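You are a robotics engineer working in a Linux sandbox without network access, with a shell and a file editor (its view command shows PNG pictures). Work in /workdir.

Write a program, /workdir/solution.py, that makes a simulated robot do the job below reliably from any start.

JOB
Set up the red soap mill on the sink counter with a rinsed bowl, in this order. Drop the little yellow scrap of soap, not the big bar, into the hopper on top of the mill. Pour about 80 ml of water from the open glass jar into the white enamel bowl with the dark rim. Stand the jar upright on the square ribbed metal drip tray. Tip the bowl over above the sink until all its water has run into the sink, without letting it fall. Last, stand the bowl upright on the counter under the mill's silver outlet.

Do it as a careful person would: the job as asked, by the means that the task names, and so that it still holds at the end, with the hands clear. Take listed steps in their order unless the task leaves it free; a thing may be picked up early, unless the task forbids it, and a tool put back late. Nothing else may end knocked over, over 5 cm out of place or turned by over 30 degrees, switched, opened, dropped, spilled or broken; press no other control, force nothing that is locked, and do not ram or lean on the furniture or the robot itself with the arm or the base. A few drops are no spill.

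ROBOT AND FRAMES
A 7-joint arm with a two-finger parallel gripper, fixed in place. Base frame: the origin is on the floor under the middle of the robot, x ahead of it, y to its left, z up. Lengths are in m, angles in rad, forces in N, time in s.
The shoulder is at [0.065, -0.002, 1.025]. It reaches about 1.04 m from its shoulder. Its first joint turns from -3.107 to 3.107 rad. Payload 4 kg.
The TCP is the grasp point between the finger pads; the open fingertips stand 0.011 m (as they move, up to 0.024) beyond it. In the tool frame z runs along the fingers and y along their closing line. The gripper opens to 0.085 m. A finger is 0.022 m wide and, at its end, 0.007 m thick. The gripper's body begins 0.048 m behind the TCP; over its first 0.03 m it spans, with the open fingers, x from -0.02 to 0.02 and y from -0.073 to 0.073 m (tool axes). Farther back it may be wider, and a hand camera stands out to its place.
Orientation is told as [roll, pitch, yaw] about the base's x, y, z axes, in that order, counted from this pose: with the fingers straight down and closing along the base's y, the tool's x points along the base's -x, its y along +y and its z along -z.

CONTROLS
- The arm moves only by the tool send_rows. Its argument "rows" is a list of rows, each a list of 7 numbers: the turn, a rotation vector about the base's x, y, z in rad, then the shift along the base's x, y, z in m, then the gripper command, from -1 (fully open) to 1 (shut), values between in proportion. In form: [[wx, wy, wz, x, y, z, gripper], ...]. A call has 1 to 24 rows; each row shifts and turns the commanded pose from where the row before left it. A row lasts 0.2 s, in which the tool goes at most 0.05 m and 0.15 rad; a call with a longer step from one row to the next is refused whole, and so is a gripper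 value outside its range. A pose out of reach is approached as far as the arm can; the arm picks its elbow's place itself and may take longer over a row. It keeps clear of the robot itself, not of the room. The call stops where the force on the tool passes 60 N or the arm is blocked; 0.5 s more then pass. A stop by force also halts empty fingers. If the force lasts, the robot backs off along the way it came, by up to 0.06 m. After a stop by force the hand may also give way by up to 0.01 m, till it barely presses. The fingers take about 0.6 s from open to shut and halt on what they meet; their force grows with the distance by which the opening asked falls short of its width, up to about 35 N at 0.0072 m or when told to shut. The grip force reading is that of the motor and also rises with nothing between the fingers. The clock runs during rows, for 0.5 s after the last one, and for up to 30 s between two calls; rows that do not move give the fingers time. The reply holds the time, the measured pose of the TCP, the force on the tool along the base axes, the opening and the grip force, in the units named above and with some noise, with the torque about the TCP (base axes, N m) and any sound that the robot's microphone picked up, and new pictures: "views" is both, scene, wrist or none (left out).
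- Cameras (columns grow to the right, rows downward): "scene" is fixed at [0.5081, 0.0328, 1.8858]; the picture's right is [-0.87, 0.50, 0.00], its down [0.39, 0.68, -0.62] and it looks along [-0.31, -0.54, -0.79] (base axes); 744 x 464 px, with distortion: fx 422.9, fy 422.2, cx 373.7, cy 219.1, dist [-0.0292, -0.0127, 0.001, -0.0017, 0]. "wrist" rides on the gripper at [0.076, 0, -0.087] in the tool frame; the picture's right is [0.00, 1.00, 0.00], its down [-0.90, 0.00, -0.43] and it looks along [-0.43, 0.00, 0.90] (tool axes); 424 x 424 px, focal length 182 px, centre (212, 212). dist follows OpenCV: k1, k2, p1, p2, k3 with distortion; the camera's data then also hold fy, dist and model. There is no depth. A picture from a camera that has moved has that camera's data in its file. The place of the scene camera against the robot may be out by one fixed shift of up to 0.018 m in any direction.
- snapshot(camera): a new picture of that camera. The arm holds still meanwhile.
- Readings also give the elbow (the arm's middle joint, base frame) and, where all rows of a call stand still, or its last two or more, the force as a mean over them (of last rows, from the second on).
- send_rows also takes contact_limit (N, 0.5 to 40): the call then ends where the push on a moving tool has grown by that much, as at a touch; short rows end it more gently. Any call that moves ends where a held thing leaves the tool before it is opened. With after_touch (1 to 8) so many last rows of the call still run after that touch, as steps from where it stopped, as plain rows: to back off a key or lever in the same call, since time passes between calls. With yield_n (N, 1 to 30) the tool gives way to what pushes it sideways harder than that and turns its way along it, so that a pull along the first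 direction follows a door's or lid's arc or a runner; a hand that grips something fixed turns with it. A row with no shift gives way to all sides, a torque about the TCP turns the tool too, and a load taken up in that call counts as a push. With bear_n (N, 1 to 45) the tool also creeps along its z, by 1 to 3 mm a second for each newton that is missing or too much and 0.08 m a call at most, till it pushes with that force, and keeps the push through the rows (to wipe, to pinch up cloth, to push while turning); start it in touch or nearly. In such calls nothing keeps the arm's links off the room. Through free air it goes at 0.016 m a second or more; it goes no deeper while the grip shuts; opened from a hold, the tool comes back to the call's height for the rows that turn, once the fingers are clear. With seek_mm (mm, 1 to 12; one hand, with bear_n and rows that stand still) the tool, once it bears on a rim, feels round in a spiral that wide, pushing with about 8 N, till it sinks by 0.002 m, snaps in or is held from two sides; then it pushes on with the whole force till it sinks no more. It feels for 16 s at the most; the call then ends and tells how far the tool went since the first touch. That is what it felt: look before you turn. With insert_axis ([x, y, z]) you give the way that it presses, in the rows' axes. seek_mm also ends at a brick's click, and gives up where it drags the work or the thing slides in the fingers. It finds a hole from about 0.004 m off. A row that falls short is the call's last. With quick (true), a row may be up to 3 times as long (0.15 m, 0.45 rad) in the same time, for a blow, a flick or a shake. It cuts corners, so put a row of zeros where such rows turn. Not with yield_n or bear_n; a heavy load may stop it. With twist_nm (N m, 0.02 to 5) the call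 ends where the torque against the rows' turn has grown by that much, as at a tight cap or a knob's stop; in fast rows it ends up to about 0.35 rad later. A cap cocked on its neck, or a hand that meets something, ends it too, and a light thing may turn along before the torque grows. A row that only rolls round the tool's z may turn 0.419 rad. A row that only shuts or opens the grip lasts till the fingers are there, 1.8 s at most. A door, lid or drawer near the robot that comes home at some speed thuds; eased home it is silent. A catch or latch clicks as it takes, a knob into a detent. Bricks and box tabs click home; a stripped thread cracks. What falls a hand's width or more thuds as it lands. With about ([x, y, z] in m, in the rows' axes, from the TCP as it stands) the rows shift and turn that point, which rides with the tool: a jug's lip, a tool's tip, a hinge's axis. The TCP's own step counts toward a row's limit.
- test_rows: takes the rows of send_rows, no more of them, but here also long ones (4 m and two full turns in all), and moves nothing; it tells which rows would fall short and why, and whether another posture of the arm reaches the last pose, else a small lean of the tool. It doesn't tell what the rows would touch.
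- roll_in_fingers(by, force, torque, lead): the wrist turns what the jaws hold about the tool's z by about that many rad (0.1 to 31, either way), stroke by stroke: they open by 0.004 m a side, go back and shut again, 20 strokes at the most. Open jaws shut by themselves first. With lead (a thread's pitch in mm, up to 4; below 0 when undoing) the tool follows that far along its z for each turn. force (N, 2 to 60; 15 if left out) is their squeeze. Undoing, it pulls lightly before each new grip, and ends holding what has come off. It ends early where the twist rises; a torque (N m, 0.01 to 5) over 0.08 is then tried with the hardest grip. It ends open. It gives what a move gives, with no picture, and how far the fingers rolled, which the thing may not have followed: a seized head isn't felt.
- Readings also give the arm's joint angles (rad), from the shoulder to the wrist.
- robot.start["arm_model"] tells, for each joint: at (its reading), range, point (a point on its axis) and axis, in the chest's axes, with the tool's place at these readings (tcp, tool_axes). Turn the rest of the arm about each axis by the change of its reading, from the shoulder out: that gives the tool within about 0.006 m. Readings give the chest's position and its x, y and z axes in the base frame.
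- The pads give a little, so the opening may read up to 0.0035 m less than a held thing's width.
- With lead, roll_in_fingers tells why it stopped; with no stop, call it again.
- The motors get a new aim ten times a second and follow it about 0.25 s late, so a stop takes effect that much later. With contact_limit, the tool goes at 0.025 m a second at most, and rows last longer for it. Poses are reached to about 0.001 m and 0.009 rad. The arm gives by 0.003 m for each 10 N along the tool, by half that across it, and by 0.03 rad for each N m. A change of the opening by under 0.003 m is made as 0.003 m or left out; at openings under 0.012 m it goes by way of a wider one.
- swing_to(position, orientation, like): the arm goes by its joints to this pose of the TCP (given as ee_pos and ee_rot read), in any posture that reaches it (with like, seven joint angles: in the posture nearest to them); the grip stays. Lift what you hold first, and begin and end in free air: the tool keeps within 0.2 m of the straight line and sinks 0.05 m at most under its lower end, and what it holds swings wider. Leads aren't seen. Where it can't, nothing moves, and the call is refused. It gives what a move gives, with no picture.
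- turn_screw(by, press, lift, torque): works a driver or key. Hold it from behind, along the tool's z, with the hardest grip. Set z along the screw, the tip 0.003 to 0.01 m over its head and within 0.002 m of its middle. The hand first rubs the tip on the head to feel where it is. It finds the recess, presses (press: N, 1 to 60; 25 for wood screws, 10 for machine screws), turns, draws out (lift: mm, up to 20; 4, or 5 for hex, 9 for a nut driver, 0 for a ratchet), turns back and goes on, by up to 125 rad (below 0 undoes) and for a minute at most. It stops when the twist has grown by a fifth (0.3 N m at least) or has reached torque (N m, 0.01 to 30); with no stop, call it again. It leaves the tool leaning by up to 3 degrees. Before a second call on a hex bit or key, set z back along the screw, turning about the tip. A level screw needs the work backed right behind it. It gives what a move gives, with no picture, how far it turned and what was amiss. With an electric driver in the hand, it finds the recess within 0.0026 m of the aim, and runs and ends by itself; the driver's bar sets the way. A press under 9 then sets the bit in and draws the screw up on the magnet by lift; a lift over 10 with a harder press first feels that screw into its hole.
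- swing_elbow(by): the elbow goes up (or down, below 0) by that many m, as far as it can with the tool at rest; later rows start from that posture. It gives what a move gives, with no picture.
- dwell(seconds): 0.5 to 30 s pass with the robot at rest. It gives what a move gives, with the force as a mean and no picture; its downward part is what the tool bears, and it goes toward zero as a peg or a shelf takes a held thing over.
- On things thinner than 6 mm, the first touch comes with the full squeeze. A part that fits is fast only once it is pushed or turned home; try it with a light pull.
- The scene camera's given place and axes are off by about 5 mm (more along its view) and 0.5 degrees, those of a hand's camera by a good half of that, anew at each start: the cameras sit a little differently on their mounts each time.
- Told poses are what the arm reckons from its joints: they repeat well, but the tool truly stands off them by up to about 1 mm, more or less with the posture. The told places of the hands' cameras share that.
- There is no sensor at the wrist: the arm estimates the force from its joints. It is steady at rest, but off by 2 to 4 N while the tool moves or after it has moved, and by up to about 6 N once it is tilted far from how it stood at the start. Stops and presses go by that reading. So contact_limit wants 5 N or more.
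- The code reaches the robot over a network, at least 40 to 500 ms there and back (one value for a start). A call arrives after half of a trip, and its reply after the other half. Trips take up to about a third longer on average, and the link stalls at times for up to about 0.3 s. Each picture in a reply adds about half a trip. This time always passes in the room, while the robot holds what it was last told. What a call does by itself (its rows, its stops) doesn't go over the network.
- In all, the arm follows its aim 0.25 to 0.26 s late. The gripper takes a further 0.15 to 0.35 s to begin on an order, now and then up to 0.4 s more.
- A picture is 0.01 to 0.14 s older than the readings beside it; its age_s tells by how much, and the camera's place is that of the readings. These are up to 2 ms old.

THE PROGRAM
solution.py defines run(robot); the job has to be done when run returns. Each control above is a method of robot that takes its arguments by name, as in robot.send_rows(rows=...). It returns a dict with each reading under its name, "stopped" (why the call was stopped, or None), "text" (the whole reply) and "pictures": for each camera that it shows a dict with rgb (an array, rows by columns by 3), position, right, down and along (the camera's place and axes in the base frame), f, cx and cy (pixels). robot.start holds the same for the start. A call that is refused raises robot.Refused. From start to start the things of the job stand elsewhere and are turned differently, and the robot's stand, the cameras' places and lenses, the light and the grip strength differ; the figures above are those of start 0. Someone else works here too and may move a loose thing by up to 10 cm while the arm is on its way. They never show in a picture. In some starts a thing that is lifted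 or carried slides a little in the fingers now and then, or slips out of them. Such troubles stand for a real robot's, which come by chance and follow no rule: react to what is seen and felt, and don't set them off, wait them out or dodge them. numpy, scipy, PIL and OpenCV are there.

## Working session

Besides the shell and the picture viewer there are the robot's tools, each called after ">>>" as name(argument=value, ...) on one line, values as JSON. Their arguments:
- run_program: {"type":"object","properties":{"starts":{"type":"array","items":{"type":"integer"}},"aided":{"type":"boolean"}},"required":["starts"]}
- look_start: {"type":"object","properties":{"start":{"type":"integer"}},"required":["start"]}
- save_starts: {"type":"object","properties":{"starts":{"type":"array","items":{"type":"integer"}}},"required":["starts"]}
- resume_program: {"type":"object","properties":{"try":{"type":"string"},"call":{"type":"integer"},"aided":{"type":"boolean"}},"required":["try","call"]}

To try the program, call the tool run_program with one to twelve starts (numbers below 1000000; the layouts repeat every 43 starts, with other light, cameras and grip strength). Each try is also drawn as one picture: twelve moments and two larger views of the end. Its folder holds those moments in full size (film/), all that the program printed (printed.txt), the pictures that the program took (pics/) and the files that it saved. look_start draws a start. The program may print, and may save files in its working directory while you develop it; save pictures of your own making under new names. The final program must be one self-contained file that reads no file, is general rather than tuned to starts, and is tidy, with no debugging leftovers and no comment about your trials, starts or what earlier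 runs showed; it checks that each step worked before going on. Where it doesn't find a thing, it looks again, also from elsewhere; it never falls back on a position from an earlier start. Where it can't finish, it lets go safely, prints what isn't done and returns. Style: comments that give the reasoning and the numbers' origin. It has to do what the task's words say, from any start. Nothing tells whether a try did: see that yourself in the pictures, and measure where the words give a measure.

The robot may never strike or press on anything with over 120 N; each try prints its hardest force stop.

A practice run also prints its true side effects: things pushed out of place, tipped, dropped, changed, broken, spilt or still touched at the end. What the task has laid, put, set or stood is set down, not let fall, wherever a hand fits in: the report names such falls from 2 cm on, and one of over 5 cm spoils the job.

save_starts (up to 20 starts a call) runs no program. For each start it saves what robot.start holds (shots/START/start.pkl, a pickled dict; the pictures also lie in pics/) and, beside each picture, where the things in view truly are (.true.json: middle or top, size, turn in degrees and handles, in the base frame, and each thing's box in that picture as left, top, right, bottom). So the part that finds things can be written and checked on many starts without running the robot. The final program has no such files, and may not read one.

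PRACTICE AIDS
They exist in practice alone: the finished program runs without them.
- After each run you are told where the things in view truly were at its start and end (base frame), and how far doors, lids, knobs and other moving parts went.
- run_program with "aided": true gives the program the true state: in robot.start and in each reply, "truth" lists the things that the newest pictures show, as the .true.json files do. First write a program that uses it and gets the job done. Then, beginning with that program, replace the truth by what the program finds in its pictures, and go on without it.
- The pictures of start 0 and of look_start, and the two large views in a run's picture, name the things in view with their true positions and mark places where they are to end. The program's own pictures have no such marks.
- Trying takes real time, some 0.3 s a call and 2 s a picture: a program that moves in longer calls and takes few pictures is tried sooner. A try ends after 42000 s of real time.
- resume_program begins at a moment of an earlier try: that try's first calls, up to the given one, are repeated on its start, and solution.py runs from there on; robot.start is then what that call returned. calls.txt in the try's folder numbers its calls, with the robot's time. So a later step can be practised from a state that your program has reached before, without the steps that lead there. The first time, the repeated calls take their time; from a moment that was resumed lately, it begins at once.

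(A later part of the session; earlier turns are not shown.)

```bash
cd /workdir && sed -n 1,420p solution.py
```

```text
"""Set up the soap mill with a rinsed bowl.

The steps: soap scrap into the hopper, about 80 ml from the jar into the bowl, jar onto the drip
tray, bowl emptied over the sink, bowl under the mill's outlet.

Things are found by matching their known shapes against the pictures. Every move is first played
through on a model of the arm among the things found, for many ways of gripping and carrying at
once, and the way with the most room is taken. All poses are in the base frame, in m and rad.
"""
import cv2
import numpy as np
from scipy.ndimage import gaussian_filter1d
from scipy.spatial.transform import Rotation, Slerp

# Sizes of the things, measured in calibrated close-up pictures. Heights count from a thing's foot.
COUNTER_Z = 0.91
SOAP_SIZE = np.array([0.040, 0.026, 0.012])
JAR_R, JAR_H = 0.032, 0.173
JAR_RING_R, JAR_RING_H = 0.0252, 0.16       # the tan thread ring under the mouth
JAR_LIP_R = 0.026
WATER_R = 0.027                             # the water's surface in the jar
BOWL_R, BOWL_H, BOWL_FOOT_R = 0.060, 0.060, 0.042   # BOWL_R, BOWL_H: middle of the dark rim
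BOWL_FLARE = np.radians(17)                 # the wall's lean
TRAY_HALF, TRAY_H, TRAY_FLOOR = 0.085, 0.012, 0.004
HOPPER_HALF = np.array([0.029, 0.022])      # the opening; its long side lies along the drum
HOPPER_Z = 1.128
OUTLET_X = -0.088                           # just before the outlet's mouth, from the hopper
SINK_HALF = 0.2695                          # across the steel rim
MILL_AT = np.array([0.72, 0.15, 0])         # the hopper in the room's frame (see room_solids)

# The hand (from the robot's description).
OPEN = 0.085
TOOL_DOWN = np.diag([-1.0, 1.0, -1.0])      # the tool's axes at orientation [0, 0, 0]
CAMERA_AT = np.array([0.076, 0.0, -0.087])
CAMERA_DIP = np.arcsin(0.43)                # it looks this much toward the fingers

UP = np.array([0.0, 0.0, 1.0])
# The scrap's own axes when it lies flat and when, as it may after a fall, it stands on its long edge.
FLAT, ON_EDGE = np.eye(3), np.array([[1, 0, 0], [0, 0, -1], [0, 1, 0]])


class Failed(Exception):
    """A step can't be done."""


class Cramped(Failed):
    """There is no grip on a thing where it stands."""


# ---------------------------------------------------------------------------------- geometry
# All of these work on single values and on arrays of them.

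def vec(x, y, z):
    return np.stack(np.broadcast_arrays(x, y, z), -1).astype(float)


def norm(v):
    return np.linalg.norm(v, axis=-1)


def heading(angle):
    return vec(np.cos(angle), np.sin(angle), 0)


def bearing(v):
    return np.arctan2(v[..., 1], v[..., 0])


def wrap(angle):
    return (angle + np.pi) % (2 * np.pi) - np.pi


def turn(rotvec):
    rotvec = np.asarray(rotvec, float)
    return Rotation.from_rotvec(rotvec.reshape(-1, 3)).as_matrix().reshape(rotvec.shape + (3,))


def yawed(angle):
    return turn(vec(0, 0, angle))


def inverse(R):
    return np.swapaxes(R, -1, -2)


def apply(R, v):
    return (R @ np.asarray(v, float)[..., None])[..., 0]


def turn_between(R0, R1):
    return Rotation.from_matrix(R1 @ inverse(R0)).as_rotvec()


def pointing(azimuth, pitch):
    """Tool axes for fingers that point along azimuth, pitch below the level, camera on top."""
    return yawed(azimuth) @ turn(vec(0, np.pi / 2 + pitch, 0)) @ yawed(np.pi)


def circle(radius, z, count):
    return radius * heading(np.linspace(0, 2 * np.pi, count, endpoint=False)) + z * UP


def grid(*axes):
    return np.stack(np.meshgrid(*axes, indexing='ij'), -1).reshape(-1, len(axes))


def to_world(place, points):
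    """Points of a thing that stands at place = (x, y, yaw); their z stays as it is."""
    return np.asarray(points, float) @ inverse(yawed(place[2])) + vec(place[0], place[1], 0)


def to_local(place, points):
    return (np.asarray(points, float) - vec(place[0], place[1], 0)) @ yawed(place[2])


def foot(place):
    return vec(place[..., 0], place[..., 1], COUNTER_Z)


def lain(p, R, lie):
    """The scrap's own foot and axes when it has this lie over the foot p with the axes R."""
    return p + (np.abs(lie[2]) @ SOAP_SIZE * R[..., 2] - SOAP_SIZE[2] * (R @ lie)[..., 2]) / 2, R @ lie


def fingertip(width):
    """How far the tips stand beyond the TCP. The fingers swing on 57 mm links: 11 mm when open,
    24 mm when shut."""
    return np.sqrt(0.057 ** 2 - (width / 2 - 0.0053) ** 2) - 0.0321


# ---------------------------------------------------------------------------------- the arm

class Arm:
    """Kinematics from robot.start['arm_model'], for many postures at once."""

    def __init__(self, start):
        model = start['arm_model']
        self.low, self.high = np.array(model['range']).T
        self.at = np.array(model['at'])
        self.axes = np.array(model['axis']) / norm(model['axis'])[:, None]
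        self.points = np.array(model['point']) + start['chest position']
        self.tcp = np.array(model['tcp']) + start['chest position']
        self.tool = Rotation.from_matrix(np.array(model['tool_axes']).T).as_matrix()
        self.cross = np.cross(np.eye(3), self.axes[:, None])
        # With all joints at 0 the arm stands straight up; postures() starts from there.
        tcp, tool, points, axes = (a[0] for a in self.forward(np.zeros((1, 7))))
        self.shoulder = vec(points[0, 0], points[0, 1], points[1, 2])
        self.upper, self.fore, self.hand = np.diff([*points[[1, 3, 5], 2], tcp[2]])
        self.signs, self.tool_upright = np.sign(axes[:, 1] + axes[:, 2]), tool

    def forward(self, q):
        """The TCP, the tool's axes, and each joint's point and axis."""
        R, shift = np.tile(np.eye(3), (len(q), 1, 1)), np.zeros((len(q), 3))
        points, axes = [], []
        for i, K in enumerate(self.cross):
            points.append(R @ self.points[i] + shift)
            axes.append(R @ self.axes[i])
            angle = (q[:, i] - self.at[i])[:, None, None]
            R = R @ (np.eye(3) + np.sin(angle) * K + (1 - np.cos(angle)) * (K @ K))
            shift = points[-1] - R @ self.points[i]
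        return R @ self.tcp + shift, R @ self.tool, np.stack(points, 1), np.stack(axes, 1)

    def track(self, q, p, R, rounds=2):
        """Go to a nearby pose with the least joint motion, which is how the arm follows rows."""
        for _ in range(rounds):
            tcp, tool, points, axes = self.forward(q)
            error = np.hstack([p - tcp, 0.5 * np.cross(tool, R, axis=1).sum(2)])
            Jt = np.concatenate([np.cross(axes, tcp[:, None] - points), axes], 2)
            step = apply(Jt, np.linalg.solve(inverse(Jt) @ Jt + 1e-4 * np.eye(6),
                                             error[..., None])[..., 0])
            q = q + np.clip(step, -0.5, 0.5)
        return q

    def postures(self, p, R, swivel, flip):
        """Joint angles for poses, with the elbow swung by swivel from straight up and the wrist
        bent either way (flip). Solved as if shoulder and wrist were balls, then refined."""
        reach = p - self.hand * R[:, :, 2] - self.shoulder
        length = np.clip(norm(reach), 0.15, self.upper + self.fore - 1e-3)
        elbow = np.arccos((length ** 2 - self.upper ** 2 - self.fore ** 2)
                          / (2 * self.upper * self.fore))
        lean = np.arccos(reach[:, 2] / norm(reach)) - np.arctan2(
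            self.fore * np.sin(elbow), self.upper + self.fore * np.cos(elbow))
        upper = (turn(reach * (swivel / norm(reach))[:, None])
                 @ yawed(bearing(reach)) @ turn(vec(0, lean, 0)))
        wrist = inverse(upper @ turn(vec(0, elbow, 0))) @ R @ self.tool_upright.T

        def zyz(M, side):
            return vec(np.arctan2(side * M[:, 1, 2], side * M[:, 0, 2]),
                       side * np.arccos(np.clip(M[:, 2, 2], -1, 1)),
                       np.arctan2(side * M[:, 2, 1], -side * M[:, 2, 0]))

        # Of the shoulder's two solutions, the one that leaves joint 3 nearer its middle.
        shoulder = zyz(upper, np.where(upper[:, 2, 0] <= 0, 1, -1))
        q = np.hstack([shoulder, elbow[:, None], zyz(wrist, flip)]) * self.signs
        return self.track(q, p, R, rounds=4)

    def apart(self, postures, q):
        """How far the elbow, the wrist or the hand's far parts stand from where they do at q."""
        p, R, points, _ = self.forward(np.vstack([postures, q]))
        marks = np.concatenate([points[:, 3:], p[:, None] + 0.2 * inverse(R)], 1)
        return norm(marks[:-1] - marks[-1]).max(1)

    def balls(self, q, width):
        """Balls (x, y, z, radius) that cover the arm and the hand, to tell where they hide things."""
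        (p,), (R,), (points,), _ = self.forward(q[None])
        hand, chain = hand_balls(width), [points[0], *points[[1, 3, 5]]]
        links = np.vstack([np.linspace(a, b, 9) for a, b in zip(chain, chain[1:])])
        return np.vstack([np.c_[p + hand[:, :3] @ R.T, hand[:, 3]], np.c_[links, np.full(len(links), 0.075)]])

    def limit_room(self, q):
        """Room to the joints' ends. Joints 1, 3, 5 and 7 count half: they run fastest when the
        arm strays from the plan. A nearly straight elbow counts as an end."""
        room = np.minimum(q - self.low, self.high - q) * [0.5, 1, 0.5, 1, 0.5, 1, 0.5]
        return np.minimum(room.min(1), q[:, 3] - 0.3)


def hand_balls(width):
    """Balls (x, y, z, radius; tool frame) that cover the hand, fitted to side views of it. The
    first PAD_BALLS are the finger pads."""
    half, tip = width / 2, fingertip(width)
    finger = [(0.006, half + 0.004, tip - 0.005, 0.0055), (-0.006, half + 0.004, tip - 0.005, 0.0055),
              (0.004, half + 0.006, tip - 0.018, 0.008), (-0.004, half + 0.006, tip - 0.018, 0.008),
              (0, half + 0.009, tip - 0.032, 0.013),
              (0.007, half + 0.017, tip - 0.047, 0.015), (-0.007, half + 0.017, tip - 0.047, 0.015),
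              (0, 0.036 + 0.5 * half, tip - 0.07, 0.018),               # outer links
              (0, 0.05 + 0.18 * half, tip - 0.092, 0.018),
              (0, 0.016, -0.072, 0.025),                                # palm
              (-0.048, 0.01, -0.11, 0.026),                             # plug on the back
              (0.075, 0.033, -0.153, 0.022)]                            # sensor bar on the wrist
    middle = [(0.081, 0, -0.099, 0.031), (0.07, 0, -0.145, 0.028),      # camera, sensor bar
              (0, 0, -0.095, 0.042), (0, 0, -0.13, 0.047), (0, 0, -0.17, 0.048),
              (0, 0, -0.21, 0.046), (0, 0, -0.25, 0.05)]
    return np.array([(x, side * y, z, r) for x, y, z, r in finger for side in (1, -1)] + middle)


PAD_BALLS = 10
# Balls along the arm: share of the way from elbow to wrist (below 0: back to the shoulder), radius.
LINK_BALLS = np.array([(-0.5, 0.065), (-0.25, 0.065), (0, 0.08), (0.25, 0.062), (0.5, 0.055),
                       (0.75, 0.058), (1, 0.072)])
# Balls that fill the things when they are carried, from their foot.
LOAD_BALLS = {
    'soap': np.array([(x, y, 0.006, 0.0065) for x in (-0.014, 0, 0.014) for y in (-0.007, 0.007)]),
    'jar': np.array([(0, 0, z, JAR_R + 0.001) for z in (0.033, 0.06, 0.087, 0.114, 0.141)]
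                    + [(*p, 0.011) for p in circle(0.022, 0.011, 6)]
                    + [(*p, 0.009) for p in circle(0.021, JAR_H - 0.008, 8)]),
    'bowl': np.array([(*p, 0.011) for p in circle(BOWL_R - 0.006, BOWL_H - 0.007, 16)]
                     + [(*p, 0.018) for p in circle(BOWL_FOOT_R - 0.012, 0.018, 8)]),
}


# ---------------------------------------------------------------------------------- the room

class Solid:
    """A box (three half sizes) or a cylinder (radius, half length) to keep clear of."""

    def __init__(self, name, centre, axes, half):
        self.name = name
        self.centre, self.axes, self.half = (np.float32(a) for a in (centre, axes, half))
        self.span = np.abs(axes) @ (half if len(half) == 3 else [half[0], *half])

    def distance(self, points):
        local = np.abs((points - self.centre) @ self.axes)
        if len(self.half) == 2:
            local = np.stack([np.hypot(local[..., 0], local[..., 1]), local[..., 2]], -1)
        beyond = local - self.half
        return norm(np.maximum(beyond, 0)) + np.minimum(beyond.max(-1), 0)


def box(name, place, x, y, z):
    low, high = np.array([x, y, z]).T
    return Solid(name, to_world(place, (low + high) / 2), yawed(place[2]), (high - low) / 2)


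def rod(name, place, a, b, radius):
    a, b = to_world(place, [a, b])
    axes = np.linalg.svd([b - a])[2][::-1].T
    return Solid(name, (a + b) / 2, axes, [radius, norm(b - a) / 2])


def stand_solids():
    """The robot's own camera mast and pedestal, in the base frame."""
    base = (0, 0, 0)
    return [rod('mast', base, (-0.06, 0.165, 0.7), (-0.06, 0.165, 1.6), 0.04),
            box('mast', base, (-0.09, 0.06), (0.11, 0.23), (1.5, 1.65)),
            rod('pedestal', base, (0.06, 0, 0.7), (0.06, 0, 1.09), 0.07)]


def room_solids(room):
    """What is built in round the sink. The room's frame starts on the counter's front edge
    before the middle of the sink, with x to the right and y toward the wall."""
    arch = [(0, 0.55, 0.9), (0, 0.55, 1.18), (0, 0.51, 1.245), (0, 0.445, 1.262), (0, 0.385, 1.24),
            (0, 0.352, 1.185), (0, 0.35, 1.11)]
    return [box('counter', room, (-2, 2), (-0.005, 1), (0, COUNTER_Z)),
            box('drawers', room, (-2, 2), (-0.05, 1), (0, 0.85)),
            box('wall', room, (-2, 2), (0.61, 1), (0, 3)),
            box('cupboard', room, (-2, 2), (0.22, 1), (1.6, 3)),
            box('ledge', room, (-0.3, 0.6), (0.48, 1), (0, 0.95)),          # soap bar, plug
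            box('kettle', room, (-2, -0.3), (0.04, 1), (0, 1.15)),
            box('cup', room, (0.895, 2), (0.04, 1), (0, 0.99)),
            box('washer', room, (1.1, 2), (-0.1, 1), (0, 1.25)),
            box('dispensers', room, (0.655, 1.0), (0.405, 1), (1.09, 1.36)),
            rod('filter', room, (0.48, 0.57, 1.175), (0.48, 0.57, 1.6), 0.055),
            rod('spout', room, (0.48, 0.383, 1.143), (0.48, 0.383, 1.205), 0.009),
            rod('spout', room, (0.48, 0.38, 1.197), (0.48, 0.53, 1.197), 0.011),
            box('spout', room, (0.465, 0.545), (0.435, 0.465), (1.195, 1.24)),
            box('tap', room, (-0.03, 0.085), (0.52, 0.6), (0, 1.07))
            ] + [rod('tap', room, a, b, 0.018) for a, b in zip(arch, arch[1:])]


def thing_solids(name, place):
    z = COUNTER_Z
    if name == 'unseen':    # where the things not yet found may stand; place is the room's
        return [box(name, place, (0.25, 1.0), (0.02, 0.6), (z, z + JAR_H + 0.005))]
    if name == 'mill':
        return [rod(name, place, (-0.093, 0, 1.054), (0.055, 0, 1.054), 0.038),     # outlet, drum
                box(name, place, (-0.032, 0.032), (-0.025, 0.025), (1.06, HOPPER_Z)),
                rod(name, place, (0.024, 0, z), (0.012, 0, 1.03), 0.022),           # column
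                rod(name, place, (0.022, 0, z), (0.022, 0, z + 0.012), 0.05),       # foot
                box(name, place, (0.05, 0.072), (-0.012, 0.012), (0.968, 1.068)),   # crank
                rod(name, place, (0.06, 0, 0.98), (0.132, 0, 0.98), 0.011)]
    if name == 'pusher':
        return [box(name, place, (-0.027, 0.027), (-0.02, 0.02), (z, z + 0.028)),
                rod(name, place, (0, 0, z), (0, 0, z + 0.083), 0.014)]
    if name == 'tray':
        return [box(name, place, (-TRAY_HALF, TRAY_HALF), (-TRAY_HALF, TRAY_HALF), (z, z + TRAY_H))]
    if name == 'soap':
        return [box(name, place, (-0.02, 0.02), (-0.013, 0.013), (z, z + SOAP_SIZE[2]))]
    if name == 'jar':
        return [rod(name, place, (0, 0, z), (0, 0, z + JAR_H), JAR_R)]
    return [rod(name, place, (0, 0, z), (0, 0, z + 0.03), 0.052),                   # bowl
            rod(name, place, (0, 0, z + 0.03), (0, 0, z + BOWL_H + 0.002), BOWL_R + 0.002)]


def solids_at(places, without=()):
    return [solid for name, place in places.items() if name not in without
            for solid in (room_solids(place) if name == 'room' else thing_solids(name, place))]


class Space:
    """Tells how much room the robot has, with a given opening and load, among the solids."""

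    ENOUGH = 0.035      # more room than this earns nothing
    LEAST = 0.003       # less is refused: things are placed to about 2 mm, and the balls are roomy

    def __init__(self, arm, places, width=OPEN, load=None, without=None, rest='counter'):
        """without: the thing that the fingers go for or leave; rest: what the load may touch."""
        self.arm, self.hand, self.load, self.rest = arm, hand_balls(width), load, rest
        self.reaching = (load or without) == 'soap'     # the pads then go down to the counter
        self.solids = stand_solids() + solids_at(places, (load, without))

    def room(self, points, p, R, hold_p=None, hold_R=None):
        """points: of the joints; hold_p, hold_R: the load's foot and axes in the tool frame."""
        shoulder, elbow, wrist = points[:, 1, None], points[:, 3, None], points[:, 5, None]
        share = LINK_BALLS[:, :1]
        centres = [p[:, None] + self.hand[:, :3] @ inverse(R),
                   elbow + np.abs(share) * np.where(share < 0, shoulder - elbow, wrist - elbow)]
        radii = [self.hand[:, 3], LINK_BALLS[:, 1]]
        if self.load:
            balls = LOAD_BALLS[self.load]
            centres.append((p + apply(R, hold_p))[:, None] + balls[:, :3] @ inverse(R @ hold_R))
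            radii.append(balls[:, 3])
        centres, radii = np.float32(np.concatenate(centres, 1)), np.float32(np.concatenate(radii))
        index = np.arange(len(radii))
        is_load = index >= len(self.hand) + len(LINK_BALLS)
        is_link = (index >= len(self.hand)) & ~is_load
        reach = radii[:, None] + self.ENOUGH
        low, high = centres.min(0) - reach, centres.max(0) + reach
        room = np.full(len(p), self.ENOUGH)
        for solid in self.solids:
            near = ((high > solid.centre - solid.span) & (low < solid.centre + solid.span)).all(1)
            if solid.name == 'counter' and self.reaching:
                near &= index >= PAD_BALLS
            if solid.name in ('counter', self.rest):
                near &= ~is_load
            if solid.name == 'pedestal':
                near[len(self.hand)] = False
            if near.any():
                room = np.minimum(room, (solid.distance(centres[:, near]) - radii[near]).min(1))
        # The hand and its load against the upper arm.
        along = np.float32((elbow - shoulder) / self.arm.upper)
        offset = centres[:, ~is_link] - np.float32(shoulder)
        offset -= along * np.clip((offset * along).sum(-1, keepdims=True), 0, self.arm.upper)
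        return np.minimum(room, (norm(offset) - radii[~is_link]).min(1) - 0.08)

    def judge(self, q, hold_p=None, hold_R=None):
        """For postures: their poses, how near they come to anything and to a joint's end (each
        from 0 for far to 1), and whether they are allowed."""
        p, R, points, _ = self.arm.forward(q)
        room, limit = self.room(points, p, R, hold_p, hold_R), self.arm.limit_room(q)
        return (p, R, (1 - room / self.ENOUGH) ** 2, np.maximum(1 - limit / 0.45, 0) ** 2,
                (room > self.LEAST) & (limit > 0.09))


# ---------------------------------------------------------------------------------- planning

LIFT = 0.025        # things are carried this high where they can: clear of the tray's rim
# Ways to carry, best first: height of the load's foot, bend to the left, draw back at the start.
CARRY_WAYS = [(LIFT, 0, 0), (LIFT, 0.09, 0), (LIFT, -0.09, 0), (0.085, 0, 0), (LIFT, 0, 0.08),
              (0.085, 0, 0.08), (0.085, 0.12, 0), (0.085, -0.12, 0), (0.235, 0, 0), (0.235, 0, 0.08)]


class Ways:
    """Many candidate ways at once: each attribute is an array with one entry a way.

    q, p, R: the joints and the tool's pose where the way has got to; cost: the lower the better;
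    route_p, route_R: the poses that it has passed; hold_p, hold_R: the load in the tool frame.
    """

    def __init__(self, **arrays):
        self.__dict__.update(arrays)

    def __len__(self):
        return len(self.cost)

    def __getitem__(self, which):
        return Ways(**{name: a[which] for name, a in vars(self).items()})

    @staticmethod
    def one(**values):
        return Ways(cost=np.zeros(1), **{name: np.array([v]) for name, v in values.items()})
```

```bash
cd /workdir && sed -n 420,900p solution.py
```

```text
        return Ways(cost=np.zeros(1), **{name: np.array([v]) for name, v in values.items()})

    def keep(self, allowed):
        if not allowed.any():
            raise Failed('there is no clear way for the arm')
        return self[allowed]

    def fork(self, **options):
        """Every way with every mix of the options."""
        mixes = grid(*options.values())
        ways = self[np.repeat(np.arange(len(self)), len(mixes))]
        for name, column in zip(options, mixes.T):
            setattr(ways, name, np.tile(column, len(self)))
        return ways

    def best(self, count, each=None):
        """The cheapest; with each, only the cheapest of those that are alike in these values."""
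        order = np.argsort(self.cost)
        if each is not None:
            order = order[np.sort(np.unique(np.round(each, 3)[order], axis=0, return_index=True)[1])]
        return self[order[:count]]

    def holds(self):
        return getattr(self, 'hold_p', None), getattr(self, 'hold_R', None)

    def tool_for(self, foot_p, axes):
        """The tool's pose that puts the load's foot and axes there."""
        R = axes @ inverse(self.hold_R)
        return foot_p - apply(R, self.hold_p), R

    def load_pose(self):
        return self.p + apply(self.R, self.hold_p), self.R @ self.hold_R

    def begin_route(self):
        self.route_p, self.route_R = self.p[:, None], self.R[:, None]
        return self

    def posed(self, space, p, R, swivels=(0, -25, 25, -50, 50, -75, 75)):
        """Start at these poses, in all postures that are clear there."""
        self.p, self.R = p, R
        ways = self.fork(swivel=np.radians(swivels), flip=[1, -1])
        ways.q = space.arm.postures(ways.p, ways.R, ways.swivel, ways.flip)
        p, _, near, strain, allowed = space.judge(ways.q, *ways.holds())
        ways.cost = ways.cost + near + strain + 0.1 * ways.swivel ** 2
        ways.first_q = ways.q
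        return ways.keep(allowed & (norm(p - ways.p) < 0.001)).begin_route()

    def straight(self, space, p, R=None, stride=0.02):
        """Go on in a straight line, as rows would. Ways that don't get through are dropped."""
        R = self.R if R is None else R
        ways = self[:]
        ways.route_p = np.concatenate([self.route_p, p[:, None]], 1)
        ways.route_R = np.concatenate([self.route_R, R[:, None]], 1)
        ways.shift, ways.spin, ways.p, ways.R = p - self.p, turn_between(self.R, R), p, R
        # A turn swings the hand's far parts about 0.2 m out.
        ways.steps = np.ceil(np.maximum(norm(ways.shift), 0.2 * norm(ways.spin)) / stride - 1e-6)
        ways.worst = np.zeros(len(ways))
        q, cost, allowed = ways.q.copy(), ways.cost.copy(), np.ones(len(ways), bool)
        for step in range(1, int(ways.steps.max()) + 1):
            i = np.flatnonzero(allowed & (ways.steps >= step))
            if not len(i):
                break
            left = 1 - step / ways.steps[i, None]
            goal = p[i] - left * ways.shift[i]
            next_q = space.arm.track(q[i], goal, turn(-left * ways.spin[i]) @ R[i])
            got, _, near, strain, clear = space.judge(
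                next_q, *(h if h is None else h[i] for h in ways.holds()))
            # Joints that race mean a pose near a singular one, where the arm leaves the plan.
            race = np.abs(next_q - q[i]).max(1) * 0.02 / stride
            allowed[i] = clear & (race < 0.45) & (norm(got - goal) < 0.002)
            ways.worst[i] = np.maximum(ways.worst[i], near + strain + 4 * race ** 2)
            cost[i] += stride * (0.5 + 2 * near + 2 * race)
            q[i] = next_q
        ways.q, ways.cost = q, cost + ways.worst
        return ways.keep(allowed)

    def carried(self, space, goal_p, goal_R):
        """Carry the load upright to these poses: low and straight where that can be done, else
        round or over what is between, if need be after drawing it out of a tight place."""
        self.goal_p, self.goal_R = goal_p, goal_R
        self.origin = np.arange(len(self))
        found, todo = [], self
        for height, aside, back in CARRY_WAYS:
            try:
                found.append(todo.carried_by(space, height, aside, back))
            except Failed:
                continue
            # Those that got through without a squeeze need no other way.
            easy = found[-1].cost - self.cost[found[-1].origin] < 2.5
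            todo = todo[~np.isin(todo.origin, found[-1].origin[easy])]
            if not len(todo):
                break
        if not found:
            raise Failed('there is no clear way to carry the ' + space.load)
        ways = Ways(**{name: np.concatenate([getattr(w, name) for w in found])
                       for name in vars(found[0])})
        return ways.best(len(ways), each=ways.origin[:, None])

    def carried_by(self, space, height, aside, back):
        ways = self[:]
        ways.cost = ways.cost + 5 * height + 3 * abs(aside) + 3 * back
        clear = COUNTER_Z + LIFT - apply(ways.R, ways.hold_p)[:, 2]
        ways.level = np.maximum(clear + height - LIFT, np.minimum(ways.p[:, 2], ways.goal_p[:, 2]))
        drawn = ways.p - back * ways.R[:, :, 2] * [1, 1, 0]
        ways = ways.straight(space, drawn, stride=0.012)
        ways = ways.straight(space, vec(*ways.p.T[:2], ways.level))
        middle = (ways.p + ways.goal_p) / 2 + aside * heading(bearing(ways.goal_p - ways.p) + np.pi / 2)
        ways = ways.straight(space, vec(*middle.T[:2], ways.level),
                             turn(turn_between(ways.R, ways.goal_R) / 2) @ ways.R)
        ways = ways.straight(space, vec(*ways.goal_p.T[:2], ways.level), ways.goal_R)
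        return ways.straight(space, ways.goal_p)

    def reachable(self, space, p, R):
        """Those ways for whose poses p, R there is a clear posture, with the cost of the best."""
        trial = self[:]
        trial.origin, trial.cost = np.arange(len(self)), np.zeros(len(self))
        trial = trial.posed(space, p, R, swivels=(0, -45, 45))
        trial = trial.best(len(trial), each=trial.origin[:, None])
        ways = self[trial.origin]
        ways.outlook = trial.cost
        return ways

    def promising(self, count, each):
        """The count ways with the least cost and outlook; at most a few of those alike in each."""
        order = np.argsort(self.cost + self.outlook)
        kind = np.unique(np.round(each, 3)[order], axis=0, return_inverse=True)[1].ravel()
        by_kind = np.argsort(kind, kind='stable')
        rank = np.empty(len(kind), int)
        rank[by_kind] = np.arange(len(kind)) - np.searchsorted(kind[by_kind], kind[by_kind])
        return self[order[np.argsort(rank, kind='stable')[:count]]]


def swing_cost(space, starts, ends, hold):
    """The cost of going straight by the joints from starts to ends; infinite if not clear."""
    def room_at(q):
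        p, R, points, _ = space.arm.forward(q)
        return space.room(points, p, R, *hold)

    steps = np.ceil(np.abs(ends - starts).max(1) / 0.04).clip(1)
    cost, worst = np.abs(ends - starts).max(1), np.zeros(len(ends))
    least = np.minimum(room_at(starts) - 0.004, space.LEAST)
    for step in range(1, int(steps.max()) + 1):
        i = np.flatnonzero(np.isfinite(cost) & (steps >= step))
        if not len(i):
            break
        room = room_at(starts[i] + (ends - starts)[i] * step / steps[i, None])
        # Near its ends a swing may be as tight as they are; between, it needs 2 cm.
        needed = np.minimum(least[i] + 0.003 * step, space.LEAST + 0.003 * (steps[i] - step))
        cost[i[room < np.minimum(needed, 0.02)]] = np.inf
        worst[i] = np.maximum(worst[i], 1 - room / space.ENOUGH)
    return cost + worst


def plan_swing(space, start, end, hold, rng, direct):
    """Postures that lead from start to end by the joints. If that can't be done directly, a tree of
    clear swings is grown from either end, through random postures, till the two meet."""
    if direct and np.isfinite(swing_cost(space, start[None], end[None], hold)[0]):
        return [end]
    trees = [[(0, [start])], [(0, [end])]]      # for each branch: its cost and its postures
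    for _ in range(7):
        tips = [np.array([branch[-1] for _, branch in tree]) for tree in trees]
        a, b = (rng.choice(postures, 500) for postures in tips)
        vias = (a + (b - a) * rng.uniform(-0.2, 1.2, (500, 1)).clip(0, 1)
                + rng.normal(0, 1, (500, 7)) * rng.uniform(0.2, 0.6, (500, 1)))
        p, _, near, _, allowed = space.judge(vias, *hold)
        vias = vias[allowed & (near == 0) & (p[:, 2] > COUNTER_Z + 0.05)]
        if not len(vias):
            continue
        grown = []
        for side, tree in enumerate(trees):
            # The joints near the shoulder move the arm the most.
            nearest = norm((vias[:, None] - tips[side]) * [3, 3, 2, 2, 1, 1, 0.5]).argmin(1)
            ends = (vias, tips[1][nearest]) if side else (tips[0][nearest], vias)
            grown.append([(tree[i][0] + cost, tree[i][1] + [via])
                          for i, via, cost in zip(nearest, vias, swing_cost(space, *ends, hold))])
            tree += [branch for branch in grown[-1] if np.isfinite(branch[0])]
        there, back = min(zip(*grown), key=lambda pair: pair[0][0] + pair[1][0])
        if np.isfinite(there[0] + back[0]):
            return tightened(space, there[1] + back[1][-2::-1], hold, rng)[1:]
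    return None


def tightened(space, path, hold, rng):
    """Draw each inner posture toward its neighbours' middle, as far as the swings stay clear."""
    for i in 2 * list(range(1, len(path) - 1)):
        before, after = np.tile(path[i - 1], (80, 1)), np.tile(path[i + 1], (80, 1))
        shares = np.vstack([np.zeros(7), rng.uniform(-0.3, 1.6, (79, 7)).clip(0, 1)])
        tries = path[i] + shares * ((before + after) / 2 - path[i])
        cost = swing_cost(space, before, tries, hold) + swing_cost(space, tries, after, hold)
        cost[space.judge(tries, *hold)[2] > 0] = np.inf
        path[i] = tries[np.argmin(cost + 0.3 * (norm(tries - before) + norm(tries - after)))]
    return path


def swing_legs(arm, start, end):
    """swing_to wants the tool near the straight line between its ends, and not much below them.
    Legs this short leave it no reason to take another way than the one that was checked."""
    p = arm.forward(np.linspace(start, end, 13))[0]
    stray = norm(p - np.linspace(p[0], p[-1], 13)).max()
    if stray < 0.05 and p[:, 2].min() > min(p[0, 2], p[-1, 2]) - 0.02 and np.abs(end - start).max() < 1.6:
        return [end]
    middle = (start + end) / 2
    return swing_legs(arm, start, middle) + swing_legs(arm, middle, end)


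# ---------------------------------------------------------------------------------- the steps' ways

EVERY_15 = np.radians(np.arange(0, 360, 15))
EVERY_20 = np.radians(np.arange(0, 360, 20))
BOWL_OPENING = 0.04     # 18 mm of play on either side of the wall
HELD_WIDTH = {'soap': SOAP_SIZE[2], 'jar': 2 * JAR_R, 'bowl': 0.0065}     # at the least
RELEASE_WIDTH = {'soap': 0.055, 'jar': OPEN, 'bowl': 0.03}
LOAD_RADIUS = {'soap': 0.03, 'jar': JAR_R, 'bowl': BOWL_R}
# Grips on the jar: the hand's dip in degrees, the height on the jar, the cost. For pouring, the camera
# has to see the water through the band of clear glass between the label and the thread ring. The
# other grips serve only to move the jar.
POURING_GRIPS = [(18, 0.09, 0), (18, 0.1, 0), (14, 0.105, 0.2), (22, 0.088, 0.2), (10, 0.115, 0.5)]
MOVING_GRIPS = [(18, 0.09, 0), (26, 0.11, 0), (10, 0.07, 0.3), (10, 0.1, 0.3), (45, 0.135, 0.3),
                (65, 0.143, 0.3), (80, 0.143, 0.3), (90, 0.143, 0.3)]
POUR_TILTS = np.radians([0, 20, 40, 55, 66, 78, 92])
TIP_TILTS = np.radians([0, 30, 60, 90, 120])
# A flake of soap that catches on the bowl's lip falls only when the wall is nearly sheer.
FLAKE_TILTS = np.radians([0, 30, 60, 90, 120, 135, 150])


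def lookouts(arm, places, target, earlier):
    """Poses from which the wrist camera sees target clear of the fingers and of what stands
    about, and from another place than the earlier ones."""
    ways = Ways.one().fork(azimuth=EVERY_20, dip=np.radians([50, 65, 80]), far=[0.34, 0.42],
                           roll=[0, -0.6, 0.6])
    sight = pointing(ways.azimuth, ways.dip)[:, :, 2]
    camera = target - ways.far[:, None] * sight
    R = turn(ways.roll[:, None] * sight) @ pointing(ways.azimuth, ways.dip - CAMERA_DIP + 0.2)
    ways.cost = 0.5 * np.abs(ways.roll) + 1.5 * np.cos(ways.dip)
    for other in earlier:
        ways.cost = ways.cost + 4 * np.exp(-(norm(camera - other) / 0.17) ** 2)
    space = Space(arm, places)
    line = target + np.linspace(0.1, 1, 30)[:, None, None] * (camera - target)
    for solid in space.solids:
        if solid.name not in ('unseen', 'counter'):
            ways.cost = ways.cost + 2 * (solid.distance(line).min(0) < 0.005)
    ways.camera = camera
    return ways.posed(space, camera - R @ CAMERA_AT, R, swivels=(0, -40, 40))


def gripped(ways, place, axes):
    """Note how a thing with these axes at this place lies in the hand at the ways' grips."""
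    ways.hold_p = apply(inverse(ways.grip_R), foot(place) - ways.grip_p)
    ways.hold_R = inverse(ways.grip_R) @ axes
    return ways


def stand_off(p, R):
    """Back from a grip along the fingers. Going up from a high grip soon ends the arm's reach."""
    back = np.where((p[..., 2] > COUNTER_Z + 0.13) & (R[..., 2, 2] < -0.85), 0.06, 0.085)
    return p - back[..., None] * R[..., 2]


def lifted(ways, arm, places, name):
    """Go in from the stand-off, and lift. Just off the counter, a thing that stands against another
    is first drawn away from it, and fingers that lie under the mill are drawn out."""
    ways = ways.posed(Space(arm, places, ways.opening[0]), stand_off(ways.grip_p, ways.grip_R), ways.grip_R)
    ways = ways.straight(Space(arm, places, ways.opening[0], without=name), ways.grip_p, stride=0.012)
    space, balls = Space(arm, places, ways.size[0], load=name), LOAD_BALLS[name]
    shifts = np.vstack([np.zeros(3)] + [circle(r, 0, 24) for r in (0.006, 0.012, 0.018, 0.024)])
    centres = (foot(places[name]) + shifts)[:, None] + balls[:, :3]
    room = np.min([(solid.distance(centres + z * UP) - balls[:, 3]).min(1) for z in (0.005, LIFT)
                   for solid in space.solids if solid.name not in ('counter', 'tray')], 0)
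    away = shifts[np.argmax(np.minimum(room, 0.008) - 0.1 * norm(shifts))]
    ways = ways.straight(Space(arm, places, ways.size[0], without=name), ways.p + away + 0.005 * UP)
    ways.origin = np.arange(len(ways))
    ways = ways.fork(back=[0, 0.06], veer=[0, -0.45, 0.45])
    ways = ways[(ways.back > 0) | (ways.veer == 0)]
    ways.cost = ways.cost + 10 * ways.back
    drawn = apply(yawed(ways.veer), ways.back[:, None] * ways.R[:, :, 2] * [1, 1, 0])
    ways = ways.straight(space, ways.p - drawn, stride=0.012)
    ways = ways.straight(Space(arm, places, ways.size[0], load=name, rest='tray'),
                         ways.p + (LIFT - 0.005) * UP, stride=0.012)
    return picked(ways.best(len(ways), each=ways.origin[:, None]))


def picked(ways):
    """Keep the route so far (stand-off, grip, the way out) apart from what is planned after it."""
    ways.pick_p, ways.pick_R = ways.route_p, ways.route_R
    return ways.begin_route()


def soap_grips(arm, places):
    """Across the scrap's width or, if it lies too close to something for that, its length. The
    hand leans only about its closing line, so that both pads come down equally far."""
    place = places['soap']
    for quarter, opening, skews in ((0, 0.05, [0]), (0, 0.042, [0, -12, 12]), (1, 0.06, [0, -8, 8]),
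                                    (0, 0.058, [-20, 20, -30, 30])):
        ways = Ways.one(opening=opening, size=SOAP_SIZE[1 - quarter]).fork(
            half=[0, np.pi], skew=np.radians(skews), pitch=np.radians([90, 75, 60, 45, 35, 105, 120]))
        ways.cost = 0.8 * np.cos(ways.pitch) ** 2 + 3 * np.abs(ways.skew)
        along = place[2] + ways.half + ways.skew
        ways.grip_R = pointing(along + quarter * np.pi / 2, ways.pitch)
        # The pads' lowest corner ends 1.5 mm over the counter, their lower part beside the middle.
        tip, cos, sin = fingertip(ways.size), np.cos(ways.pitch), np.sin(ways.pitch)
        ways.grip_p = foot(place) - apply(ways.grip_R, vec(-0.008 * cos, 0, tip - 0.005))
        ways.grip_p[:, 2] = COUNTER_Z + 0.0015 + tip * sin + 0.011 * np.abs(cos)
        ways = gripped(ways, place, yawed(along))
        try:
            ways = ways.posed(Space(arm, places, opening), stand_off(ways.grip_p, ways.grip_R), ways.grip_R)
            ways = ways.straight(Space(arm, places, opening, without='soap'), ways.grip_p, stride=0.008)
            return picked(ways.straight(Space(arm, places, ways.size[0], without='soap'), ways.route_p[:, 0]))
        except Failed:
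            continue
    raise Failed('there is no clear grip on the soap')


def soap_drags(arm, places):
    """For a scrap that lies too deep under the mill to be gripped: the shut fingertips come down on
    it, at whatever slant gets them there, and draw it over the counter into the open."""
    place, space = places['soap'], Space(arm, places, 0, without='soap')
    ways = Ways.one(opening=0).fork(azimuth=EVERY_15, pitch=np.radians([22, 30, 37, *range(45, 136, 15)]),
                                    lean=np.radians([0, -20, 20, -40, 40]))
    R = turn(ways.lean[:, None] * heading(ways.azimuth)) @ pointing(ways.azimuth, ways.pitch)
    # The tips make a block of 22 by 14 mm; its lowest edge or corner goes on the scrap's middle.
    low = apply(R, vec(*(np.tanh(-20 * R[:, 2, :2]) * [0.011, 0.007]).T, fingertip(0)))
    ways.grip_p, ways.grip_R = foot(place) + (SOAP_SIZE[2] + 0.006) * UP - low, R
    ways.cost = np.abs(ways.lean)
    ways = ways.posed(Space(arm, places, 0), stand_off(ways.grip_p, R), R, swivels=(0, -40, 40))
    ways = ways.straight(space, ways.grip_p, stride=0.012)
    ways = ways.straight(space, ways.p - 0.006 * UP).best(60).fork(toward=EVERY_20, far=[0.04, 0.07, 0.1])
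    shift = ways.far[:, None] * heading(ways.toward)
    path = foot(place) + np.linspace(0.25, 1, 6)[:, None, None] * shift + 0.006 * UP
    things = [solid for solid in space.solids if solid.name not in ('counter', 'drawers')]
    free = np.min([solid.distance(path).min(0) for solid in things], 0) > 0.024
    # The end shall be well on the counter, and far from everything, overhead too.
    x, y, _ = to_local(places['room'], path[-1]).T
    room = np.min([solid.distance(path[-1] + z * UP) for solid in things for z in (0, 0.13)], 0)
    ways.cost = ways.cost - 50 * np.minimum(room, 0.1) + 10 * norm(path[-1] - arm.shoulder)
    ways = ways.keep(free & (x > 0.33) & (y > 0.04))
    ways = ways.straight(space, ways.p + ways.far[:, None] * heading(ways.toward), stride=0.012)
    ways = ways.straight(space, ways.p + 0.01 * UP)
    return picked(ways.straight(space, stand_off(ways.p, ways.R), stride=0.012))


def soap_drops(ways, arm, places, width):
    """Over the hopper, turned so that the scrap's shadow fits well into the opening."""
    mill = places['mill']
    ways = ways.fork(azimuth=EVERY_15, pitch=np.radians(np.arange(10, 91, 10)))
    R = pointing(mill[2] + ways.azimuth, ways.pitch)
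    # The scrap's corners are rounded by about 2 mm.
    corners = grid((-0.018, 0.018), (-0.012, 0.012), (-0.005, 0.005)) @ inverse(R @ ways.hold_R)
    spare = (HOPPER_HALF - np.abs(corners @ yawed(mill[2]))[..., :2].max(1)).min(1)
    middle = apply(R, ways.hold_p + ways.hold_R[:, :, 2] * SOAP_SIZE[2] / 2)
    pad = fingertip(width) * np.sin(ways.pitch) + 0.011 * np.cos(ways.pitch)
    height = np.maximum(pad + 0.008, 0.002 - middle[:, 2] - corners[..., 2].min(1))
    ways.drop_p, ways.drop_R = vec(mill[0] - middle[:, 0], mill[1] - middle[:, 1], HOPPER_Z + height), R
    # Let go end first, it may stay standing on the drum.
    ways.cost = ways.cost + (np.maximum(0.009 - spare, 0) / 0.003) ** 2 + 4 * (R @ ways.hold_R)[:, 2, 0] ** 2
    ways = ways.keep(spare > 0.002)
    space = Space(arm, places, width + 0.02, load='soap', rest='mill')
    ways = ways.posed(space, ways.drop_p + 0.04 * UP, ways.drop_R)
    return ways.straight(space, ways.drop_p, stride=0.01)


def jar_grips(arm, places, styles=POURING_GRIPS):
    place = places['jar']
    ways = Ways.one(opening=OPEN, size=HELD_WIDTH['jar']).fork(azimuth=EVERY_15, style=range(len(styles)))
    ways.pitch, ways.height, ways.cost = np.array(styles)[ways.style.astype(int)].T
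    ways.grip_R = pointing(ways.azimuth, np.radians(ways.pitch))
    ways.grip_p = foot(place) + ways.height[:, None] * UP
    return lifted(gripped(ways, place, yawed(ways.azimuth)), arm, places, 'jar')


def tilted(ways, tilt, lip, lip_r, lip_h):
    """The tool's pose with the load tilted toward ways.toward and its lip's low point at lip."""
    lean = turn(np.reshape(tilt, (-1, 1)) * heading(ways.toward + np.pi / 2))
    return ways.tool_for(lip - apply(lean, lip_r * heading(ways.toward) + lip_h * UP),
                         lean @ yawed(ways.facing))


def pour_pose(ways, bowl, tilt):
    """Upright, the jar hangs beside the bowl. As it tilts its lip comes in and down, to 20 mm short
    of the bowl's middle and about 35 mm over the rim; the stream carries a little forward."""
    short = np.interp(tilt, POUR_TILTS[[0, 2, 3]], [0.085, 0.035, 0.02])
    height = np.interp(tilt, POUR_TILTS, [0.2, 0.19, 0.162, 0.128, 0.106, 0.095, 0.095])
    lip = foot(bowl) - short * heading(ways.toward) + (height + ways.higher[:, None]) * UP
    return tilted(ways, tilt, lip, JAR_LIP_R, JAR_H)


def pours(ways, arm, places, count):
    """Carry the jar beside the bowl and roll it sideways, so that it lies on a finger."""
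    space = Space(arm, places, HELD_WIDTH['jar'], load='jar')
    ways = ways.fork(toward=EVERY_20, side=[1, -1], higher=[0, 0.02])
    ways.facing = ways.toward + ways.side * np.pi / 2
    swing = np.abs(wrap(ways.facing - bearing(ways.load_pose()[1][:, :, 0])))
    ways.cost = ways.cost + 25 * ways.higher + 0.3 * swing
    ways = ways.keep(swing < 2.2)
    for tilt in POUR_TILTS[[0, -1]]:
        ways = ways.reachable(space, *pour_pose(ways, places['bowl'], tilt))
    ways = ways.promising(count, each=np.c_[ways.q, ways.side])
    ways = ways.carried(space, *pour_pose(ways, places['bowl'], 0))
    return there_and_back(ways, space, lambda w, tilt: pour_pose(w, places['bowl'], tilt), POUR_TILTS[1:])


def backdrop_room(ways, places, p, R):
    """How far the camera's lines of sight through the jar's far wall, with the tool at p, R, stay
    from all but the plain counter."""
    eye, bottom = p + apply(R, CAMERA_AT), p + apply(R, ways.hold_p)
    across, height = grid([-0.7, 0, 0.7], [0.02, 0.045, 0.07]).T[..., None]
    wall = bottom + WATER_R * heading(bearing(bottom - eye) + across) + height[..., None] * UP
    ends = wall + (wall - eye) * (wall[..., 2:] - COUNTER_Z) / (eye - wall)[..., 2:]
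    lines = np.linspace(wall, ends, 4)
    x, y, _ = np.moveaxis(to_local(places['room'], ends), -1, 0)
    return np.min([(x - SINK_HALF).min(0), y.min(0)]
                  + [solid.distance(lines).min((0, 1)) for solid in solids_at(places)
                     if solid.name not in ('counter', 'drawers')], 0)


def level_views(ways, arm, places):
    """Poses near by for reading the water's level. Anything dark behind the glass looks like water,
    with the label's lower edge for its surface."""
    (bottom,), (axes,) = ways.load_pose()
    ways = ways.fork(toward=EVERY_20[::2], far=[0, 0.03, 0.06, 0.09, 0.13], veer=[0, -0.3, 0.3, -0.6, 0.6])
    ways = ways[(ways.far > 0) | (ways.toward == 0)]
    p, R = ways.tool_for(bottom + ways.far[:, None] * heading(ways.toward),
                         yawed(bearing(axes[:, 0]) + ways.veer))
    lacking = np.maximum(0.012 - backdrop_room(ways, places, p, R), 0)
    ways.cost = 10 * ways.far + 2 * np.abs(ways.veer) + 200 * lacking
    return ways.straight(Space(arm, places, HELD_WIDTH['jar'], load='jar'), p, R)


def there_and_back(ways, space, pose_at, tilts):
    """Keep those ways from whose end the load can be tilted; they come back to where they were."""
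    trial = ways[:]
    trial.index = np.arange(len(ways))
    for tilt in tilts:
        trial = trial.straight(space, *pose_at(trial, tilt), stride=0.015)
    ways = ways[trial.index]
    ways.cost = ways.cost + 0.5 * (trial.cost - ways.cost)
    return ways


def set_downs(ways, arm, places, load, count, rest='counter'):
    """Carry the load to over ways.spot, facing ways.facing, lower it, open and draw back."""
    space = Space(arm, places, HELD_WIDTH[load], load=load, rest=rest)
    swing = np.abs(wrap(ways.facing - bearing(ways.load_pose()[1][:, :, 0])))
    ways.cost = ways.cost + 0.2 * swing
    ways = ways.keep(swing < 2.6)
    ways = ways.reachable(space, *ways.tool_for(ways.spot, yawed(ways.facing)))
    ways = ways.promising(count, each=np.c_[ways.q, ways.facing])
    ways = ways.carried(space, *ways.tool_for(ways.spot + (LIFT - 0.005) * UP, yawed(ways.facing)))
    ways = ways.straight(space, ways.p - (LIFT - 0.005) * UP, stride=0.01)
    return ways.straight(Space(arm, places, RELEASE_WIDTH[load], without=load),
                         stand_off(ways.p, ways.R), stride=0.012)


def tray_stands(ways, arm, places, count):
    """As near the tray's middle as the filter's spout above it lets the camera come; 30 mm off
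    the middle the foot is still 10 mm inside the rim."""
    ways = ways.fork(facing=EVERY_15, dx=[0, -0.028, 0.028], dy=[0, -0.028, 0.028])
    ways.spot = to_world(places['tray'], vec(ways.dx, ways.dy, COUNTER_Z + TRAY_FLOOR))
    ways.cost = ways.cost + 20 * np.hypot(ways.dx, ways.dy)
    return set_downs(ways, arm, places, 'jar', count, rest='tray')


def bowl_grips(arm, places):
    """By the wall, one finger inside, the pads along the wall's lean and 27 mm down it: deep
    enough to bear the bowl's lever, and still above the water."""
    place = places['bowl']
    ways = Ways.one(opening=BOWL_OPENING, size=HELD_WIDTH['bowl']).fork(
        at=EVERY_20, camera=[1, -1], pitch=np.radians([90, 70, 110]))
    ways.cost = 5 * np.cos(ways.pitch) ** 2
    wall = yawed(ways.at) @ turn([0, BOWL_FLARE, 0])
    ways.grip_R = wall @ pointing(ways.camera * np.pi / 2, ways.pitch)
    rim = foot(place) + (BOWL_R - 0.001) * heading(ways.at) + BOWL_H * UP
    ways.grip_p = rim - 0.003 * wall[:, :, 2]
    return lifted(gripped(ways, place, yawed(ways.at)), arm, places, 'bowl')


def tip_pose(ways, room, tilt):
    """The bowl turns about the point of its rim that the water leaves by, which sinks a little.
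    Past 120 degrees it has to rise, as the wrist comes down."""
    height = COUNTER_Z + np.interp(np.degrees(tilt), [60, 90, 120, 150], [BOWL_H + LIFT, 0.05, 0.05, 0.25])
    return tilted(ways, tilt, to_world(room, vec(ways.sink_x, ways.sink_y, height)), BOWL_R, BOWL_H)
```

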